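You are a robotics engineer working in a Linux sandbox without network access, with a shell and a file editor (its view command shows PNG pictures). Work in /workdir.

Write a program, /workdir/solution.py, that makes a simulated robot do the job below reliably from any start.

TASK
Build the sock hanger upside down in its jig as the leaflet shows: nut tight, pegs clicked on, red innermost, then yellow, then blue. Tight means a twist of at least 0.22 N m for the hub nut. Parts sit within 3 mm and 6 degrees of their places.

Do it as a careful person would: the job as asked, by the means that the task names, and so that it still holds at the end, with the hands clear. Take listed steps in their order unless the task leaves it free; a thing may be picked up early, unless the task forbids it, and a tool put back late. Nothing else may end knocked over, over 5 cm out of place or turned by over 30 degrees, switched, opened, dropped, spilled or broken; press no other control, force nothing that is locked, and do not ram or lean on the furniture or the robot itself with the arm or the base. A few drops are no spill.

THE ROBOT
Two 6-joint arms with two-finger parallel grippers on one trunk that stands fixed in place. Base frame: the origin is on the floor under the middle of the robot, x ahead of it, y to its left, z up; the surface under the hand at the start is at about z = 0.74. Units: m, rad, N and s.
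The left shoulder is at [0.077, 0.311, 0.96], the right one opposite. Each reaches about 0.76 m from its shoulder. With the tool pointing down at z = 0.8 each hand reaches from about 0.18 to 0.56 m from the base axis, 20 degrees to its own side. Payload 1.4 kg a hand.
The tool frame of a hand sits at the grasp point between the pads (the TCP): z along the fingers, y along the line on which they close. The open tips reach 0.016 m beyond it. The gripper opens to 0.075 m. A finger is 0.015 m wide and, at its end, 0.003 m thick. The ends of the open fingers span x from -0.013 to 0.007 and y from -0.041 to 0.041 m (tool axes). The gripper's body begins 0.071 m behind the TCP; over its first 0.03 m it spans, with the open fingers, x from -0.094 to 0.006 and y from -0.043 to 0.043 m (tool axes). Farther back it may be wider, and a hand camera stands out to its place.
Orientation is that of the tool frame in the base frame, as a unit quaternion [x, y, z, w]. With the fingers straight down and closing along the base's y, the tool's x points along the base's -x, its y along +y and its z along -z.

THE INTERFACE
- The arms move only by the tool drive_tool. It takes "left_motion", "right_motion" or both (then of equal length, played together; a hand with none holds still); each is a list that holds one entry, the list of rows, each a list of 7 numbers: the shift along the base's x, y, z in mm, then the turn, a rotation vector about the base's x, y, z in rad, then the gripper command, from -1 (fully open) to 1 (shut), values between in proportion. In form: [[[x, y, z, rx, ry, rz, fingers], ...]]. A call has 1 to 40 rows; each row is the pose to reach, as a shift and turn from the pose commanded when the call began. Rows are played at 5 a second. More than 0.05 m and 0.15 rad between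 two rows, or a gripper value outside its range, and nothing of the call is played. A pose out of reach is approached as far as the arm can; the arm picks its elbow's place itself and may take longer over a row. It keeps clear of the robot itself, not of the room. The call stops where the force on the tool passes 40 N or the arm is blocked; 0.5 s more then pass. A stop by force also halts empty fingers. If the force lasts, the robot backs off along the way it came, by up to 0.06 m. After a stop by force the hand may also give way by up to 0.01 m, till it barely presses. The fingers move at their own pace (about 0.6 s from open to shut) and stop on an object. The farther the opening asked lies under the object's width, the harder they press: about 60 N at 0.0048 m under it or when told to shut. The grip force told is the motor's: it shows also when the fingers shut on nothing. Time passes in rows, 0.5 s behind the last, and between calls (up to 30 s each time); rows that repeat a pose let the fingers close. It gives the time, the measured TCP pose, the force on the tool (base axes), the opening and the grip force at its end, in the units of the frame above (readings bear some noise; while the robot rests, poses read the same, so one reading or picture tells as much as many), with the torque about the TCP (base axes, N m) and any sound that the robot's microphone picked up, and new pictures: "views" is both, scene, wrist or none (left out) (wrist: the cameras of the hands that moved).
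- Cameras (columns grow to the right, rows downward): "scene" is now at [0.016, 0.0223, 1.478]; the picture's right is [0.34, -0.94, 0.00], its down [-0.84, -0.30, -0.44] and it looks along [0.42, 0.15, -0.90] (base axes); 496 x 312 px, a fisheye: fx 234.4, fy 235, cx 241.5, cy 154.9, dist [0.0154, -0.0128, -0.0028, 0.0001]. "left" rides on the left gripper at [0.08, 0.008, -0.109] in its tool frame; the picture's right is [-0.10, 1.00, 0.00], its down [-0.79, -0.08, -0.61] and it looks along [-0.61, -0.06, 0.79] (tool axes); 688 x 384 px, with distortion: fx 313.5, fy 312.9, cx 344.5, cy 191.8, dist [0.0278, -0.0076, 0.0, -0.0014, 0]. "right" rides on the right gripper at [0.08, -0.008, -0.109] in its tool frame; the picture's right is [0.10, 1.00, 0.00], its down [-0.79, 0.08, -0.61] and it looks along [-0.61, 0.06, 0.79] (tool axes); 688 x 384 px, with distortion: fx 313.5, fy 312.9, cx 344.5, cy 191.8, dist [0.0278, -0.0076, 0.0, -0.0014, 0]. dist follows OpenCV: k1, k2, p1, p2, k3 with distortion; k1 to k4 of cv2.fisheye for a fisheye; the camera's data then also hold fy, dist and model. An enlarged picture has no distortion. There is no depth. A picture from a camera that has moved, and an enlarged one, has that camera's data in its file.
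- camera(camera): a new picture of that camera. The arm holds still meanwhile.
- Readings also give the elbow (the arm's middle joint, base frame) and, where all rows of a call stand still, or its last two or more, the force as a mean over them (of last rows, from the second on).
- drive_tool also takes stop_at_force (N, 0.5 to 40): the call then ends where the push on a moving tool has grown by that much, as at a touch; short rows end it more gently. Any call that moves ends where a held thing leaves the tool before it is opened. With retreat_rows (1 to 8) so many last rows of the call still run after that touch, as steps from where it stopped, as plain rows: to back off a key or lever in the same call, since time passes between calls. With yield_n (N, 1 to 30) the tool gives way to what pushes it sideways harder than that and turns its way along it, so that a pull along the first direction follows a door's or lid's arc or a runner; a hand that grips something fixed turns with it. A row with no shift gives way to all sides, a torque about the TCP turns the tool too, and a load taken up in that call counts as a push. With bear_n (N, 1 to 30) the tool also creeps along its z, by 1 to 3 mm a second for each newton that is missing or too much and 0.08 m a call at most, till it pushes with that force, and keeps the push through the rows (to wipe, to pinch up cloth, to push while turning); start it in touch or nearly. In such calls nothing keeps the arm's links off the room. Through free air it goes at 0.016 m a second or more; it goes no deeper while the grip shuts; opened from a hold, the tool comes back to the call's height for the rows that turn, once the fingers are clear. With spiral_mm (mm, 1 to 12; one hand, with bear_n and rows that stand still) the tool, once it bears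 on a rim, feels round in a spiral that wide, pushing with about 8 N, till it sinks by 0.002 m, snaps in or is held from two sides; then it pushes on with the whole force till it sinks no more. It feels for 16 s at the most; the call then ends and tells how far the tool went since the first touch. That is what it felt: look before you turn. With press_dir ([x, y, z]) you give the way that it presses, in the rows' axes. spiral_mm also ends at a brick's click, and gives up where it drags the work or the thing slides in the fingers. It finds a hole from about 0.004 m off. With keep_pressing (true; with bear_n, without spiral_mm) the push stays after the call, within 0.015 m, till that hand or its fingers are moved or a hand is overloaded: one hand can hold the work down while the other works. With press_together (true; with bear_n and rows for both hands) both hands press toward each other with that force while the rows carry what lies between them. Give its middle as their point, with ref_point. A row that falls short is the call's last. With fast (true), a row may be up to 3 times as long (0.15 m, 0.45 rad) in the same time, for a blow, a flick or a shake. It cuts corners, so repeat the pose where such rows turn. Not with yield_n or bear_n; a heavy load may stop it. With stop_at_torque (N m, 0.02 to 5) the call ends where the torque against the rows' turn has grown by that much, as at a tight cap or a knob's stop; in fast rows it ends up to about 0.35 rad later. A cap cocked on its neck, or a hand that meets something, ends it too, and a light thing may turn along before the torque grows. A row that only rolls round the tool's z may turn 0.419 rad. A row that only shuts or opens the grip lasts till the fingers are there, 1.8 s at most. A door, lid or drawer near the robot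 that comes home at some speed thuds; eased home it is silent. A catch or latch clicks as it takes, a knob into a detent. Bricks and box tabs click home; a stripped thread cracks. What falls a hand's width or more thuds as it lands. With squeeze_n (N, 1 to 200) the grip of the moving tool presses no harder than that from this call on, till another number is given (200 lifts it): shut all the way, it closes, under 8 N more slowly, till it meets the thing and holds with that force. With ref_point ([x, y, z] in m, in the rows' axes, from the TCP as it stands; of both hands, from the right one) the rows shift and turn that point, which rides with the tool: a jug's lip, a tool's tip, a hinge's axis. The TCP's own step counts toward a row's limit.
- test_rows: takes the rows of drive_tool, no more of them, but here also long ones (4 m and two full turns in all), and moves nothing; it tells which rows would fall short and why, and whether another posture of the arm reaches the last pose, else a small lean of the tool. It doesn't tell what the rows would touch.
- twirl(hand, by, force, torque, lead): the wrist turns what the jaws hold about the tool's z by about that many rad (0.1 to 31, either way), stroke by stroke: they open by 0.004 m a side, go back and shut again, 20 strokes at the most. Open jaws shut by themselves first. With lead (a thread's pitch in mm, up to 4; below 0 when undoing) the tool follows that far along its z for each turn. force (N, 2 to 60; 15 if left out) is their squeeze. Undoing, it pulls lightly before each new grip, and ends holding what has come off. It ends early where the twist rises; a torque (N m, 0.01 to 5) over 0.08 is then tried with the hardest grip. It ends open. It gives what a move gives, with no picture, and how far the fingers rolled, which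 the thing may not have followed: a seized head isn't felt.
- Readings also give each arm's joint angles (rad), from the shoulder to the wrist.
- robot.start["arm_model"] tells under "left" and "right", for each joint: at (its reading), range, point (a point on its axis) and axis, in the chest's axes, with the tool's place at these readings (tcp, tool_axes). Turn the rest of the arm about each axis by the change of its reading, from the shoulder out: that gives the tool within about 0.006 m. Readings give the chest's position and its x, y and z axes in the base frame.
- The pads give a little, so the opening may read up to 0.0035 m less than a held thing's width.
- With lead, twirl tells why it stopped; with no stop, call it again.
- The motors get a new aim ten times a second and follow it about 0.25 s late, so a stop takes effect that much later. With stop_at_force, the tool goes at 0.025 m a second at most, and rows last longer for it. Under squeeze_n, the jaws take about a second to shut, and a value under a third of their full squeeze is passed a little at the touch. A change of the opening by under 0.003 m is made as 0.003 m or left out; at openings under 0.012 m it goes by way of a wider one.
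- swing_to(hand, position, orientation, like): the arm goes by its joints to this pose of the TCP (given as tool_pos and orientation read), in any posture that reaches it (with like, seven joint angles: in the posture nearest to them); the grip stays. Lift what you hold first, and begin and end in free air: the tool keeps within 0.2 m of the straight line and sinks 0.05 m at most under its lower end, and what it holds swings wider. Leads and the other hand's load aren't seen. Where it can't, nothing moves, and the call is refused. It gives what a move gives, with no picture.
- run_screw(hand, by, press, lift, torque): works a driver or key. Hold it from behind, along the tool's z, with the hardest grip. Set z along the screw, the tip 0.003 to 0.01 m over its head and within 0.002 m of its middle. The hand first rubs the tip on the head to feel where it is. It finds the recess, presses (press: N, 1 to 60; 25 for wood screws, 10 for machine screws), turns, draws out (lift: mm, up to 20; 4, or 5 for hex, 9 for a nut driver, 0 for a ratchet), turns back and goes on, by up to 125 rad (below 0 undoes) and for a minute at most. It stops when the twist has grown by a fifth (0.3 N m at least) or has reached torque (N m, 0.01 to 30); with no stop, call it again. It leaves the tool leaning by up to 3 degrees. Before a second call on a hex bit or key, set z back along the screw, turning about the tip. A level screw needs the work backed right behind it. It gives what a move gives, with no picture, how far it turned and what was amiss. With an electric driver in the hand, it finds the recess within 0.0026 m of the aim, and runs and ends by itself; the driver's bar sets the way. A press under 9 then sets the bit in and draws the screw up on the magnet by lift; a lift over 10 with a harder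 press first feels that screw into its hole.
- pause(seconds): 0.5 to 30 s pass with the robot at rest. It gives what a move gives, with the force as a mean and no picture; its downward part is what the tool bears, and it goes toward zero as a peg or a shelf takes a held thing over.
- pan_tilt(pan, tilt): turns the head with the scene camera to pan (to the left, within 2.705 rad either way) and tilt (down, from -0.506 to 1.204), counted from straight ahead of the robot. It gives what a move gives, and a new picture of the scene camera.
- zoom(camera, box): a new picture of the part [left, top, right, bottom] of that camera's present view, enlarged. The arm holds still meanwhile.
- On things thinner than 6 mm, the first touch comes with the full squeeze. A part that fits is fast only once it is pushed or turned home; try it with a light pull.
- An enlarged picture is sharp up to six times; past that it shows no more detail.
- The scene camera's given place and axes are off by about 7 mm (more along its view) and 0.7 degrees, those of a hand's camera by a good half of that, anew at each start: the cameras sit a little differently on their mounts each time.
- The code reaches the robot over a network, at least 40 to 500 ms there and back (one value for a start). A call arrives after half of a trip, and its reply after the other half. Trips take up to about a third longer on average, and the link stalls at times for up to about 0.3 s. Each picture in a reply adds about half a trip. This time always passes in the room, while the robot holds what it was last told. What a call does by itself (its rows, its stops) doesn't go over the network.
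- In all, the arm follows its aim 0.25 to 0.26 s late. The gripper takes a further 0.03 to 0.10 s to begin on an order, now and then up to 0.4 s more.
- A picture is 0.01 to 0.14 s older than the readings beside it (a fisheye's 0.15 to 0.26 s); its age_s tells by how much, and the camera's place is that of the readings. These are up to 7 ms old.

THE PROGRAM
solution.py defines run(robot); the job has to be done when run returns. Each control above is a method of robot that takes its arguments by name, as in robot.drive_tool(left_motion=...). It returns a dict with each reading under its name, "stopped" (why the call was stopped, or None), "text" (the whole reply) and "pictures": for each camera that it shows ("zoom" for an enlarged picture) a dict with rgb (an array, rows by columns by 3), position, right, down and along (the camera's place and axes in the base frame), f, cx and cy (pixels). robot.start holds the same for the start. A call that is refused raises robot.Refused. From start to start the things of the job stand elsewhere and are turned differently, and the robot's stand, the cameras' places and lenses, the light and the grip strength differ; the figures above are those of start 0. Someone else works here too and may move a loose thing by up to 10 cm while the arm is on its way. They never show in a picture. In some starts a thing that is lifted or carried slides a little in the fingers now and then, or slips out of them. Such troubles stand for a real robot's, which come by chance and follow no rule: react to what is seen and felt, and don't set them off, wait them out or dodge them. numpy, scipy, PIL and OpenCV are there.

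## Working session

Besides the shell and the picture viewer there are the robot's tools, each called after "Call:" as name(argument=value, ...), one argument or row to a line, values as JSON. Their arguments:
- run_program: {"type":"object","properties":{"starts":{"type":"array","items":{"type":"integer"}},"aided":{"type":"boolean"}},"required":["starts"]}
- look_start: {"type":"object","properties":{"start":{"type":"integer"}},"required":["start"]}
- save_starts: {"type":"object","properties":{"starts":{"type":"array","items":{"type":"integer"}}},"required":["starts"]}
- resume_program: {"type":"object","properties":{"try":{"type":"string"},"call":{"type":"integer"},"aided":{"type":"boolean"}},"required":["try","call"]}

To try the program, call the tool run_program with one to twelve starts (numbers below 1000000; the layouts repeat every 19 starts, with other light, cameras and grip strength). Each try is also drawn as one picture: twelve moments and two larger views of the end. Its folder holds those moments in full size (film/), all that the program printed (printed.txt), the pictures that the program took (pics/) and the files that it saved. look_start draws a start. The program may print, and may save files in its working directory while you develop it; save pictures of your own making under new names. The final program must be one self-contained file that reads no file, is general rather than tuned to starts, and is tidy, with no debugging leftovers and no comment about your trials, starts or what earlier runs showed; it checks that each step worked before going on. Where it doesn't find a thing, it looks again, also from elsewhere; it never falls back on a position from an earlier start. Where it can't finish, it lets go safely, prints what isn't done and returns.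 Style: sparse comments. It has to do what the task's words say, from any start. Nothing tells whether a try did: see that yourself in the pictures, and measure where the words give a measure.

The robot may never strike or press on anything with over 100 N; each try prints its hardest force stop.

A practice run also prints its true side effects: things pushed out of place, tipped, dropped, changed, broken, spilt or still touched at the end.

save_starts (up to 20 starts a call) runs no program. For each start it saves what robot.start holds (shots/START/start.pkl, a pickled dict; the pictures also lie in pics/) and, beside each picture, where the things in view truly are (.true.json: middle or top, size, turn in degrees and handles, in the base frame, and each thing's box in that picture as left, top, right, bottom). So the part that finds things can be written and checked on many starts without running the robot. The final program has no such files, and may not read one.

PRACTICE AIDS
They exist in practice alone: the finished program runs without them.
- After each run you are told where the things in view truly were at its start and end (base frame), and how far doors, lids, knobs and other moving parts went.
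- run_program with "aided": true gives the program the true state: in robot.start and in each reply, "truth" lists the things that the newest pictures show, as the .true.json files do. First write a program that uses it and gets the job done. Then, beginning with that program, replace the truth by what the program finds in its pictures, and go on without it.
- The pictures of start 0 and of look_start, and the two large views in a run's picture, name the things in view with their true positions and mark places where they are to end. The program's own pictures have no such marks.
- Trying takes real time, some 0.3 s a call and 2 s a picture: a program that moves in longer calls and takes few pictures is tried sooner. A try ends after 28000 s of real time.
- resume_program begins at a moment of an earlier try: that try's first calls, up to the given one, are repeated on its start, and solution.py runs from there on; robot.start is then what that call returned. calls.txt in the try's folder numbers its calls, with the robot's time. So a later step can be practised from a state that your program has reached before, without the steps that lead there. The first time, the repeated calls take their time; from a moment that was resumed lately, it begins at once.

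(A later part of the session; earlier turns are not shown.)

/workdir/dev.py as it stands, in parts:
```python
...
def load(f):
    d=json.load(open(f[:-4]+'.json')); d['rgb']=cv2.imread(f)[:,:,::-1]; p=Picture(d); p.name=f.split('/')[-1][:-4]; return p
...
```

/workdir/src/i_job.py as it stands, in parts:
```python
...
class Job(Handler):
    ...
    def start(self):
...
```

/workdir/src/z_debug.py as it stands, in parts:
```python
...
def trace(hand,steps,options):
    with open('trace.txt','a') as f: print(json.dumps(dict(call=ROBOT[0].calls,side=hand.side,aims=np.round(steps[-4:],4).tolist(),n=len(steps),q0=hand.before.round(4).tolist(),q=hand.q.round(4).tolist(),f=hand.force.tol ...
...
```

```bash
cd /workdir
cat src/e_find.py; cat sv.py | head -40; grep -n "def offline" -A25 dev.py
```

```text
# ---------------------------------------------------------------- finding things on the table

TABLE = 0.74
REGION = 0.10, 0.90, -0.85, 0.85
PAINTS = {'table': (0, 0), 'wood': (0.28, 0.42), 'yellow': (0.2, 1.15), 'red': (1.25, 0.15), 'blue': (-0.35, -0.45),
          'teal': (-0.45, 0.04)}
PEG_COLOURS = ['red', 'yellow', 'blue']
ON_TABLE = spread(15, 15, 0.3, 0.2, 0.2, 10)
ALONE = np.eye(4)


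def resting(model, x=0., y=0.):
    """The part, tipped so many degrees, with its middle over the origin and its lowest point at z = 0."""
    R = turn(x=x * DEG) @ turn(y=y * DEG)
    corners = apply(R, model.corners)
    return pose(-np.r_[(corners.min(0) + corners.max(0))[:2] / 2, corners[:, 2].min()]) @ R


class Kind:
    """A sort of thing: its shape and paints, and the ways it can lie, each with the yaw after which it repeats."""

    def __init__(self, name, model, paints, rests, extras=()):
        self.name, self.model, self.paints = name, model, paints
        self.rests = [(resting(model, x, y), period * DEG) for x, y, period in rests]
        self.parts = [(model, ALONE)] + list(extras)


KINDS = {k.name: k for k in [
    Kind('jig', JIG, ['wood'], [(0, 0, 180)]),
    Kind('rack', RACK, ['wood'] + PEG_COLOURS, [(0, 0, 180)], [(PEG, T) for T in RACK_PLACES]),
    Kind('hook', HOOK, ['teal'], [(-80, 0, 360), (80, 0, 360)]),
    Kind('hub', HUB, ['teal'], [(0, 0, 90), (180, 0, 90)]),
    Kind('nut', NUT, ['teal'], [(0, 0, 1), (180, 0, 1)]),
    Kind('arm', ARM, ['white'], [(0, 0, 360), (90, 0, 360), (-90, 0, 360)]),
    *[Kind(c + ' peg', PEG, [c], [(0, 0, 180), (90, 0, 360)]) for c in PEG_COLOURS]]}


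def from_above(pictures, camera, size=1.25 * MM):
    """One picture, as if looking straight down, out of several that were taken from one spot."""
    x0, x1, y0, y1 = REGION
    rows, columns = np.mgrid[:int((x1 - x0) / size), :int((y1 - y0) / size)]
    ground = np.c_[x1 - rows.ravel() * size, y1 - columns.ravel() * size, np.full(rows.size, TABLE)]
    X = apply(inv(camera), ground)
    rgb, depth = np.zeros((*rows.shape, 3), np.uint8), np.zeros(rows.shape)
    for p in pictures:
        uv = p.project(X).reshape(*rows.shape, 2)
        inside = np.minimum(uv, [p.w - 1, p.h - 1] - uv).min(2) * (X[:, 2] > 0.6 * np.linalg.norm(X, axis=1) - 0.2).reshape(rows.shape)
        better = inside > depth
        rgb[better], depth[better] = p.sample(p.rgb, uv)[better], inside[better]
    x, y, z = camera[:3, 3]
    view = Picture(dict(rgb=rgb, position=(x, y, z), right=(0, -1, 0), down=(-1, 0, 0), along=(0, 0, -1),
                        f=(z - TABLE) / size, cx=(y1 - y) / size, cy=(x1 - x) / size))
    view.covered = depth > 0
    view.middle = (np.abs(ground[:, :2] - [0.42, 0]) < [0.2, 0.62]).all(1).reshape(rows.shape)
    return view


def paint_map(picture, middle):
    """The paint of each pixel, as masks by name, judged against the colour of the table's middle."""
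    tone = np.log(picture.soft + 8)
    tone = tone - np.median(tone[middle & (picture.rgb.max(2) > 50)], axis=0)
    hue = tone[..., :2] - tone[..., 1:]
    nearest = np.argmin([((hue - p) ** 2).sum(2) for p in PAINTS.values()], axis=0)
    masks = {name: nearest == k for k, name in enumerate(PAINTS)}
    grey, neutral = tone.mean(2), np.abs(hue - 0.06).max(2) < 0.15
    behind = cv2.medianBlur(np.clip(160 + 80 * grey, 0, 255).astype(np.uint8), 61) / 80 - 2
    masks['pale'] = neutral & (grey > 0.35)
    masks['white'] = neutral & (grey > np.minimum(behind, 0.25) + 0.27)
    masks['table'] &= ~masks['pale'] & (np.abs(hue).max(2) < 0.1) & (grey > -0.55)
    return masks


def shadow(picture, camera, parts, T, corner=(0, 0), shape=None, scale=1.0):
    """The pixels that the parts cover, in the picture or in a window of it."""
    mask = np.zeros(shape or (picture.h, picture.w), np.uint8)
    for model, offset in parts:
        X = apply(inv(camera) @ T @ offset, model.corners)
        uv, k = np.clip((picture.project(X) - corner) * 8 * scale, -1e5, 1e5).astype(np.int32), 0
        for solid in model.solids:
            if X[k:k + len(solid), 2].min() > 0.01:
                cv2.fillConvexPoly(mask, cv2.convexHull(uv[k:k + len(solid)]), 1, shift=3)
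            k += len(solid)
    return mask


def grown(mask, pixels):
    return cv2.dilate(mask.astype(np.uint8), cv2.getStructuringElement(cv2.MORPH_ELLIPSE, (2 * pixels + 1,) * 2))


def square(side):
    return np.ones((side, side), np.uint8)


def largest(mask):
    count, labels = cv2.connectedComponents(mask)
    return (labels == 1 + np.bincount(labels.ravel(), minlength=count + 1)[1:].argmax()).astype(np.uint8)


def filled(mask):
    return cv2.fillConvexPoly(np.zeros_like(mask), cv2.convexHull(cv2.findNonZero(mask)), 1) if mask.any() else mask


def hole_darkness(picture, camera, T):
    """How much darker an arm is at its hole than at the same spot near its other end."""
    grey = picture.tone.mean(2)
    at = [picture.project(apply(inv(camera) @ T, circle(1.5, 12, x, 0, 6) * MM)) for x in (ARM_HOLE, -ARM_HOLE - 4)]
    hole, plain = (picture.sample(grey, uv[None]).mean() for uv in at)
    return plain - hole


class Survey:
    """A view from above, and what has been made out in it."""

    def __init__(self, pictures, camera, known=()):
        self.view = view = from_above(pictures, camera)
        self.camera = view.told
        self.masks = paint_map(view, view.middle)
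        self.bare = largest(cv2.morphologyEx(self.masks['table'].astype(np.uint8), cv2.MORPH_OPEN, square(5)))
        self.top = filled(self.bare | self.masks['table'] & view.middle)
        self.taken = ~view.covered
        self.bodies = []
        for parts, T in known:
            self.explain(parts, T)

    def register(self, jig):
        """Corrects the camera by the jig, a body; returns the correction."""
        before = self.camera
        self.camera = fit([self.view], before, spread(7, 7, 9, 0.7, 0.7, 0.7), [jig] + self.bodies)[0]
        return self.camera @ inv(before)

    def explain(self, parts, T):
        self.taken |= grown(shadow(self.view, self.camera, parts, T), 2) > 0
        self.bodies.append(Body(parts, T, weight=0))

    def ground(self, uv, height=0.0):
        rays = self.view.rays(uv) @ self.camera[:3, :3].T
        return self.camera[:3, 3] + rays * (TABLE + height - self.camera[2, 3]) / rays[:, 2:]

    def board(self):
        """The two ends of the leaflet's foot, or None."""
        sheet = largest(cv2.morphologyEx(self.masks['pale'].astype(np.uint8), cv2.MORPH_CLOSE, square(7)) & self.top)
        if sheet.sum() < 4000:
            return None
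        sheet = largest(cv2.morphologyEx(filled(sheet) & ~self.bare, cv2.MORPH_OPEN, square(29)))
        if sheet.sum() < 4000:
            return None
        self.taken |= (grown(filled(sheet), 3) > 0) & ~self.paint(KINDS['rack'])
        corners = self.ground(np.argwhere(sheet)[:, ::-1])
        return np.array([corners[np.argmin(corners[:, 0] - side * 0.5 * corners[:, 1])] for side in (1, -1)])

    def paint(self, kind):
        return np.any([self.masks[p] for p in kind.paints], axis=0)

    def seeds(self, kind, radius):
        """Pixels around which enough of the kind's paint is left unexplained."""
        free = (self.paint(kind) & ~self.taken & (grown(self.top, 25) > 0)).astype(np.uint8)
        area = self.outline(kind, flat(0.45, 0, TABLE, 0) @ kind.rests[0][0])[1].sum()
        count, labels, stats, centres = cv2.connectedComponentsWithStats(cv2.morphologyEx(free, cv2.MORPH_CLOSE, square(5)))
        found = []
        for k in 1 + np.argsort(-stats[1:, cv2.CC_STAT_AREA])[:8]:
            if stats[k, cv2.CC_STAT_AREA] > 0.25 * area:
                found.append(centres[k])
                pixels = np.argwhere(labels == k)[:, ::-1].astype(np.float32)
                if np.linalg.norm(pixels - centres[k], axis=1).max() > 1.35 * radius + 5 and len(pixels) > 1.2 * area:
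                    parts = min(6, 2 + int(len(pixels) / area))
                    found += list(cv2.kmeans(pixels, parts, None, (cv2.TERM_CRITERIA_MAX_ITER, 10, 0), 1, cv2.KMEANS_PP_CENTERS)[2])
        return [tuple(int(v) for v in seed) for seed in found]

    def outline(self, kind, T, *window):
        """Masks of what the thing covers and of where its paint must show: of an arm, only the top is bright."""
        whole = shadow(self.view, self.camera, kind.parts, T, *window)
        if kind.model is not ARM:
            return whole, whole
        return whole, whole & shadow(self.view, self.camera, kind.parts, shift(z=0.012) @ T, *window)

    def guesses(self, kind, seed, radius, rest, period):
        """Poses near the seed whose outline is filled with the kind's paint, best first."""
        value = np.where(self.paint(kind), 1, -1).astype(np.float32)
        value[self.taken] = 0
        k = 2 if radius > 55 else 1
        half, span = (int(1.25 * radius) + 35) // k, (radius // 2 + 10) // k
        value = cv2.getRectSubPix(cv2.blur(value, (2 * k - 1,) * 2), (2 * k * (half + span) + 1,) * 2, seed)[::k, ::k]
        spot, found = self.ground([seed], 0.015)[0], []
        for yaw in np.arange(0, period - 1e-6, min(6 * DEG, 0.006 / kind.model.radius)):
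            T = flat(spot[0], spot[1], TABLE, yaw) @ rest
            whole, inside = self.outline(kind, T, np.array(seed) - k * half, (2 * half + 1,) * 2, 1 / k)
            around = grown(whole, 1 + 4 // k) - grown(whole, 1)
            template = (inside / inside.sum() - around / around.sum()).astype(np.float32) / 2
            _, score, _, at = cv2.minMaxLoc(cv2.matchTemplate(value, template, cv2.TM_CCORR))
            step = np.diff(self.ground([seed, seed + k * (np.array(at) - span)], 0.015), axis=0)[0]
            found.append((score, pose(step) @ T))
        return sorted(found, key=lambda g: -g[0])

    def rate(self, kind, T):
        """Fits the kind near T; returns how well paint and edges agree, and the pose."""
        rest = inv(flat(*T[:2, 3], TABLE, 0)) @ T
        body = Body([(m, rest @ offset) for m, offset in kind.parts], T @ inv(rest), ON_TABLE)
        near = [b for b in self.bodies if np.linalg.norm(b.T[:2, 3] - T[:2, 3]) < 0.35]
        reaches = (12, 9, 6, 4, 3, 3) if kind.model is JIG else (7, 5, 4, 3, 3)
        fit([self.view], self.camera, spread(*[0.01] * 6), [body] + near, reaches)
        T = body.T @ rest
        whole, inside = self.outline(kind, T)
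        around, paint = (grown(whole, 5) - grown(whole, 2) > 0) & ~self.taken, self.paint(kind)
        core = cv2.erode(inside, square(3)) > 0
        shown = core & ~self.taken
        if shown.sum() <= 0.35 * core.sum():
            return 0, T
        rim = (grown(whole, 1) - whole).sum() / 6
        edges = 0.65 + 0.5 * np.tanh((body.match - 0.35) * body.seen / rim)
        score = (paint[shown].mean() - paint[around].sum() / max(1, around.sum())) * edges
        if kind.model is ARM and lean_of(T) < 0.3:
            score += 0.3 * np.clip(hole_darkness(self.view, self.camera, T), -0.5, 0.5)
        return score, T

    def edge_score(self, kind, T):
        body = Body(kind.parts, T)
        edges = edge_points(self.view, self.camera, [body])[0]
        if not len(edges):
            return 0
        _, uv, normal, weight = project_edges(self.view, body.in_camera(self.camera), edges)
        way = np.round(np.arctan2(normal[:, 1], normal[:, 0]) / np.pi * 8).astype(int) % 8
        u, v = np.round(uv).astype(int).T
        maps = self.view.oriented()
        return max(maps[way, v + j, u + i] @ weight for i in (-2, 0, 2) for j in (-2, 0, 2)) / weight.sum()

    def find(self, wanted):
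        """Looks for so many things of each kind; returns (kind, pose) pairs."""
        wanted, options, found = dict(wanted), [], []
        for name in wanted:
            kind = KINDS[name]
            radius = int(kind.model.radius * self.view.f[0] / (self.camera[2, 3] - TABLE))
            for seed in self.seeds(kind, radius):
                for k, (rest, period) in enumerate(kind.rests):
                    guesses = self.guesses(kind, seed, radius, rest, period)[:12]
                    guesses = [(s + self.edge_score(kind, T), T) for s, T in guesses if s > max(0.4, guesses[0][0] - 0.15)]
                    tried = []
                    for _, T in sorted(guesses, key=lambda g: -g[0]):
                        if len(tried) < 2 and all(np.linalg.norm(rotvec(inv(T) @ U)) > 15 * DEG for U in tried):
                            tried.append(T)
                    if tried and name == 'arm':
                        tried[1:] = [tried[0] @ inv(rest) @ turn(z=np.pi) @ rest]
                    for T in tried:
                        score, T = self.rate(kind, T)
                        options.append((score - 0.04 * (k > 0), T, name))
        self.options = options  # DEBUG
        for score, T, name in sorted(options, key=lambda o: -o[0]):
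            kind = KINDS[name]
            inside = shadow(self.view, self.camera, kind.parts, T) > 0
            if wanted[name] and score > 0.5 and self.taken[inside].mean() < 0.6:
                wanted[name] -= 1
                found.append((kind, T))
                log(f'  found {name} {T[:2, 3] / MM} yaw {yaw_of(T) / DEG:.0f} lean {lean_of(T) / DEG:.0f} score {score:.2f}')  # DEBUG
                self.explain(kind.parts, T)
        return found

    def peg_colour(self, T):
        """The paint of the peg that stands at T, or None."""
        top = apply(inv(self.camera) @ T, box(-3, 3, -3, 3, 55, 68) * MM)
        u, v = np.round(self.view.project(top)).astype(int).T
        votes = [self.masks[c][v, u].mean() for c in PEG_COLOURS]
        return PEG_COLOURS[np.argmax(votes)] if max(votes) > 0.5 else None
from dev import *
import io,contextlib
np.set_printoptions(precision=1)
ims=[]
for d in sys.argv[2:]:
    c,p=offline(d); out=[]
    globals()['log']=lambda *a: out.append(a[0].split())
    import dev; dev.log=log
    S0=dev.Survey
    class SS(S0):
        def __init__(s,*a): S0.__init__(s,*a); globals()['last']=s
    dev.Survey=SS
    try: c.first_survey(p)
    except Trouble as e: print(e)
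    dev.Survey=S0; s=last
    n=int(d.split('start')[1])%19; tr=json.load(open(f'shots/{n}/pics/000_scene.true.json'))['things']; bad=[]
    for t in tr:
        nm=t['name'].split()[-1]; cand=[x for x in c.things if x.name.endswith(nm)]
        if not cand: bad.append(nm); continue
        x=min(cand,key=lambda x:np.linalg.norm(apply(x.T,x.model.centre)[:2]-t['centre'][:2]))
        e=np.linalg.norm(apply(x.T,x.model.centre)[:2]-t['centre'][:2]); a=wrap(yaw_of(x.T)/DEG-t['yaw'],dict(arm=360,hook=360,hub=90,nut=.1,peg=180)[nm])
        if e>.03 or abs(a)>5 or abs(lean_of(x.T)/DEG-t['tilt'])>5: bad.append((nm,round(e,3),round(a)))
    print(d[5:],len(c.things),' '.join(o[1]+':'+o[-1] for o in out),mmdeg(untwist(inv(p[0].told)@c.scene_fix@p[0].told)),'board',round(np.linalg.norm(c.board[0][0]-c.board[0][4]),2) if c.board else None,'BAD' if bad or len(c.things)!=22 else '',bad)
    pickle.dump(dict(things=[(t.name,t.T) for t in c.things],board=c.board),open(d+'/survey.pkl','wb'))
    if sys.argv[1]!='-':
        ims.append(draw(s.view,[(t.model,inv(s.camera)@t.T) for t in c.things])[100:])
        lab=np.zeros_like(s.view.rgb)
        for n,cc in dict(table=(90,90,90),wood=(60,130,190),yellow=(0,255,255),red=(0,0,255),blue=(255,0,0),teal=(160,160,0),pale=(180,180,180),white=(255,255,255)).items(): lab[s.masks[n]]=cc
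        if sys.argv[1]=='m': ims.append(lab[100:])
if ims: tile(ims,'v/m.png',1)
99:def offline(d):
100-    n=int(d.split('start')[1])%19
101-    class R: start=pickle.load(open(f'/workdir/shots/{n}/start.pkl','rb'))
102-    c=Cell(R); pics=[load(f) for f in sorted(glob.glob(d+'/pics/*zoom.png'))]; pics=[p for p in pics if p.h==496][:4]
103-    if os.path.exists(d+'/survey.pkl'):
104-        sv=pickle.load(open(d+'/survey.pkl','rb')); c.things=[Thing(KINDS[k],T) for k,T in sv['things']]; c.jig=c.things[0]; c.board=sv['board']
105-    for h in c.hands: h.q=h.parked()
106-    return c,pics
```

```bash
cd /workdir; python3 see.py 026_start11 2 0.9 50r 51; cat feas.py; cat see.py | head -30; python3 - <<'E'
import json,collections
for r in ('021_start11','026_start11'):
    T=[json.loads(l) for l in open(f'/workdir/runs/{r}/trace.txt')]
    c=collections.Counter(); n=collections.Counter()
    for a,b in zip(T,T[1:]): c[b['by']]+=b['t']-a['t']; n[b['by']]+=1
    print({k:(n[k],round(v)) for k,v in c.items()})
E
```

```text
from dev import *
from scipy.optimize import linear_sum_assignment
np.set_printoptions(precision=2)
print({k:len(GRASPS[m]) for k,m in dict(hook=HOOK,hub=HUB,nut=NUT,arm=ARM,peg=PEG).items()})
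RISE={HOOK:.075,HUB:.04,ARM:.025,NUT:.03,PEG:.025}
def ends(c,room,model,Ts,rise):
    out={}
    for h in c.hands:
        for i,g in enumerate(GRASPS[model]):
            r=[(s[0],k) for k,T in enumerate(Ts) for s in [station(h,room,T,g,model,rise)] if s]
            if r: out[h.side,i]=min(r)
    return out
def step(c,things,goals):
    m=things[0].model; room=c.room(); P=[ends(c,c.room(t),m,[t.T],.03) for t in things]; Q=[ends(c,room,m,G,RISE[m]) for G in goals]
    C=np.full((len(things),len(goals)),50.); B={}
    for i,p in enumerate(P):
        for j,q in enumerate(Q):
            o=[(p[k][0]+q[k][0]+GRASPS[m][k[1]].cost,k) for k in p if k in q]
            if o: C[i,j],B[i,j]=min(o)
    txt=[]
    for i,j in zip(*linear_sum_assignment(C)):
        if (i,j) in B:
            g=GRASPS[m][B[i,j][1]]; txt.append(f'{B[i,j][0][0]}{np.degrees(np.arccos(-g.T[2,2])):.0f}:{C[i,j]:.1f}')
        else: txt.append(f'XX{len(P[i])}/{len(Q[j])}')
        things[i].T=goals[j][0]
    return ','.join(txt)
for d in sys.argv[1:]:
    t0=time.time(); c,_=offline(d); J=c.jig.T; by=lambda n:[t for t in c.things if t.name==n]; Z=lambda k:turn(z=k*np.pi/2)
    out=[step(c,by('hook'),[[J@shift(z=.077)@Z(k) for k in (0,2)]]),step(c,by('hub'),[[J@shift(z=.082)@Z(k) for k in range(4)]])]
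    A=[J@Z(k)@shift(.0884,0,.086) for k in range(4)]
    out.append(step(c,by('arm'),[[a] for a in A])); out.append(step(c,by('nut'),[[J@shift(z=.098)@Z(k/2) for k in range(8)]]))
    for col,x in zip(PEG_COLOURS,STUDS): out.append(step(c,by(col+' peg'),[[a@shift(x*MM,0,.012)@Z(k) for k in (0,2)] for a in A]))
    print(d[14:],J[:2,3],' | '.join(out),round(time.time()-t0),flush=True)
"""see.py RUN COLS SCALE n n n ... -> v/a.jpg (overlays of logged looks); n suffix r = raw"""
from dev import *
_log=log
exec(open('/workdir/src/z_debug.py').read()); log=_log
def rundir(r): return sorted(glob.glob(f'/workdir/runs/{r}*'))[0] if not r.startswith('/') else r
def looked(r,n):
    d=rundir(r); files=sorted(glob.glob(d+'/pics/*.png'),key=lambda f:int(f.split('/')[-1].split('_')[0])); files=files[-int(open(d+'/npics').read()):]
    return undump(f'{d}/d/{n:03d}.pkl',None,lambda k:load(files[k]))
if __name__=='__main__':
    ims=[]
    for a in sys.argv[4:]:
        p,c,b=looked(sys.argv[1],int(a.rstrip('r'))); im=p.rgb[:,:,::-1].copy() if a[-1]=='r' else overlay(p,c,b)
        s=float(sys.argv[3]); im=cv2.resize(im,None,fx=s,fy=s,interpolation=cv2.INTER_AREA); cv2.putText(im,a,(3,14),0,.45,(0,255,255),1); ims.append(im)
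    tile(ims,'/workdir/v/a.jpg',int(sys.argv[2]))
{'set_grip': (17, 24), 'follow': (56, 279), 'align': (40, 59), 'sink': (6, 12), 'push': (12, 26), 'relax': (6, 6)}
{'follow': (25, 97), 'align': (71, 104), 'set_grip': (8, 11), 'sink': (4, 8), 'push': (24, 56), 'relax': (4, 11)}
```

View /workdir/v/a.jpg

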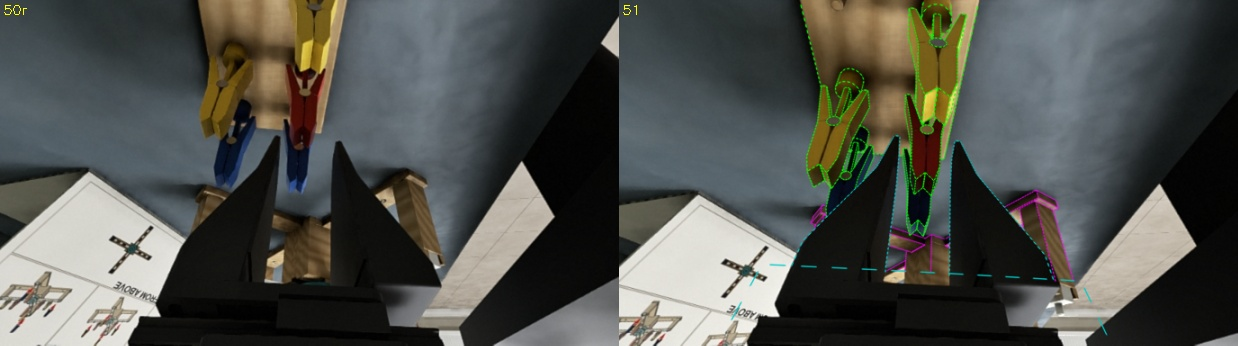

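```bash
cd /workdir; grep -E "PLACED|pressed|MOUNT|gripped" runs/021_start11/log.txt | cut -c1-150; sed -n 1,30p dev.py; cat build.py; python3 - <<'E'
import pickle
s=pickle.load(open('/workdir/shots/0/start.pkl','rb')); print(s['arm_model']['left']['range'], list(s.keys()))
E
```

```text
[34/12] MOUNT hook left place 0 1 heights 0.03 0.083 at [ 1.83 -6.83 28.07] tilt 45.0
[40/14]   gripped 6.8999999999999995 [-0.38  0.    0.49 -0.   -0.15  0.  ] moved [ 0.38 -0.54 -0.49  0.06  0.15 -0.18]
[51/17]   pressed 2 [ 1.98 -0.5  45.75  0.1  -0.99 -0.14] [10.4 -3.  -1.6]
[52/17]   pressed 3 [ 0.73 -0.02 -0.97 -0.   -0.07 -0.06] [-0.4  0.4  5.8]
[57/19]   PLACED hook [-0.16 -0.21  0.26  0.2   2.24  0.41] 0.7 TRUE [0.406, -0.02, 0.803] yaw 130.0 tilt 0 mine [412.1 -14.5 803.2]
[58/20] MOUNT hub right place 0 0 heights 0.03 0.048 at [-4.07 -4.07 19.96] tilt 29.99999999999999
[70/22]   gripped 62.1 [-5.64 -0.    3.55 -0.   -0.44 -0.  ] moved [ 5.61  0.64 -3.59  0.56  0.44  1.  ]
[82/26]   pressed 2 [ 0.31 -3.33 18.45 -1.01  0.19  0.04] [5.5 5.7 0.5]
[83/26]   pressed 3 [ 0.54 -2.45 -1.03 -0.49  0.12  0.01] [-0.4  0.1  6.4]
[88/28]   PLACED hub [ 0.26 -1.67 -0.21 -0.09  0.13  0.08] 0.8 TRUE [0.406, -0.021, 0.83] yaw -50.0 tilt 0 mine [410.4 -14.5 830.3]
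[89/29] MOUNT arm right place 1 0 heights 0.03 0.044 at [-41.36   0.    20.56] tilt 14.999999999999995
[96/31]   gripped 13.0 [ 0.12 -0.   -1.18  0.    0.01  0.  ] moved [-0.13  1.32  1.17 -0.11 -0.01 -0.  ]
[111/34]   pressed 2 [ 0.4  -1.43 -0.12 -0.01  0.04 -0.22] [9.3 8.5 2.2]
[112/34]   pressed 3 [ 1.55 -0.28 -1.19  0.06 -0.19 -0.14] [4.5 2.5 4.6]
[117/36]   PLACED arm [ 0.23 -0.69 -0.25  0.34  0.08 -0.17] 0.75 TRUE [0.476, 0.037, 0.837] yaw 40.0 tilt 0 mine [479.6  43.4 837.2]
[118/37] MOUNT arm right place 0 0 heights 0.03 0.044 at [-34.64   0.    20.56] tilt 14.999999999999995
[125/39]   gripped 13.1 [-0.52  0.    0.13  0.   -0.06 -0.  ] moved [ 0.52 -0.05 -0.13 -0.27  0.06  0.  ]
[139/42]   pressed 2 [ 2.39 -0.78  1.18 -0.62 -0.41  0.06] [9.6 4.9 2.2]
[140/42]   pressed 3 [ 1.24 -0.85  0.73 -0.12 -0.16  0.07] [4.9 3.2 3.2]
[145/44]   PLACED arm [ 1.5  -0.87  0.64  0.38 -0.21  0.05] 0.86 TRUE [0.465, -0.09, 0.837] yaw -50.0 tilt 0 mine [469.9 -83.9 838.1]
[146/45] MOUNT arm left place 0 0 heights 0.03 0.044 at [-34.64   0.    20.56] tilt 15.000000000000018
[152/47]   gripped 13.1 [ 0.58 -0.   -0.36  0.   -0.24 -0.  ] moved [-0.58  0.8   0.36 -0.1   0.24  0.02]
[170/50]   pressed 2 [ 2.66  0.22  1.06  0.08 -0.49  0.07] [ 3.  -3.4  0.7]
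[171/50]   pressed 3 [ 1.63  0.82  0.22  0.24 -0.27  0.13] [-0.2 -1.2  2.8]
[176/52]   PLACED arm [ 1.45  0.84 -0.72  0.28  0.41  0.07] 0.85 TRUE [0.347, 0.048, 0.837] yaw 130.0 tilt 0 mine [351.3  54.8 836.8]
[177/53] MOUNT arm left place 0 0 heights 0.03 0.04 at [-36.3    0.    20.89] tilt 7.500000000000208
[183/55]   gripped 13.0 [-0.64  0.    0.02  0.   -0.23 -0.  ] moved [ 0.64 -0.77 -0.02 -0.17  0.23  0.26]
[197/58]   pressed 2 [ 0.25  0.21  1.22 -0.3  -0.08  0.1 ] [ 7.7 -9.   1.9]
[198/58]   pressed 3 [ 0.26  0.31  0.49  0.04 -0.08  0.13] [ 6.6 -7.9  4.1]
[203/60]   PLACED arm [-0.62 -0.33 -0.32 -0.5   0.35  0.19] 0.82 TRUE [0.337, -0.078, 0.837] yaw -139.0 tilt 0 mine [342.2 -71.7 837.2]
import json,glob,pickle,sys,time
import os
os.environ.setdefault('OPENBLAS_NUM_THREADS','1')
for _f in sorted(glob.glob('/workdir/src/[a-y]_*.py')): exec(compile(open(_f).read(),_f,'exec'))
np.set_printoptions(precision=4, suppress=True, linewidth=170)
log=print
def show(*a): pass
def mmdeg(v): return np.round(np.array(v)/np.repeat([MM,DEG],3),2)
def load(f):
    d=json.load(open(f[:-4]+'.json')); d['rgb']=cv2.imread(f)[:,:,::-1]; p=Picture(d); p.name=f.split('/')[-1][:-4]; return p
def visible(pic,model,T,others=()):
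    eye=inv(T)[:3,3]; i=model.outline(eye)
    Xc=apply(T,model.X[i]); uv=pic.project(Xc)
    ok=pic.holds(uv,3)&(Xc[:,2]>.02); i=i[ok]
    if len(i): i=i[~model.hides(eye,model.X[i])]
    for m,To in others:
        if len(i): i=i[~m.hides(inv(To)[:3,3],apply(inv(To)@T,model.X[i]))]
    return i
def draw(pic,items,scale=1,col=(0,0,255)):
    im=cv2.resize(pic.rgb[:,:,::-1],None,fx=scale,fy=scale,interpolation=cv2.INTER_CUBIC).copy()
    for k,(m,T) in enumerate(items):
        i=visible(pic,m,T,[x for j,x in enumerate(items) if j!=k])
        if not len(i): continue
        d=m.tangent[i]*m.length[i,None]*.3
        a=(pic.project(apply(T,m.X[i]-d))+.5)*scale-.5; b=(pic.project(apply(T,m.X[i]+d))+.5)*scale-.5
        for p,q in zip(a,b): cv2.line(im,tuple((p*16).astype(int)),tuple((q*16).astype(int)),col,1,cv2.LINE_AA,4)
    cv2.putText(im,getattr(pic,'name',''),(3,14),0,.45,(0,255,255),1)
    return im
def tile(ims,out,cols=2):
    h=max(i.shape[0] for i in ims); w=max(i.shape[1] for i in ims); rows=(len(ims)+cols-1)//cols
import glob,sys,re
src=''.join(open(f).read() for f in sorted(glob.glob('src/[a-y]_*.py')))
if 'final' in sys.argv:
    src=''.join(l for l in src.splitlines(True) if '# DEBUG' not in l)
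else:
    src+='\n'+open('src/z_debug.py').read()
    for a in sys.argv[1:]: src+='\n'+open(a).read()
open('solution.py','w').write(src)
[[-2.58309, 3.01942], [-1.53589, 2.05949], [0.0, 0.0], [0.03491, 3.05433], [-1.53589, 1.53589], [0.03491, 3.10669], [-2.05949, 2.05949]] ['stopped', 'text', 'clock', 'left_tool_pos', 'left_orientation', 'left_force', 'left_wrist_torque', 'left_opening', 'left_finger_force', 'left_joint angles', 'left_elbow', 'right_tool_pos', 'right_orientation', 'right_force', 'right_wrist_torque', 'right_opening', 'right_finger_force', 'right_joint angles', 'right_elbow', 'chest position', 'chest axes', 'head pan, tilt', 'pictures', 'arm_model']
```

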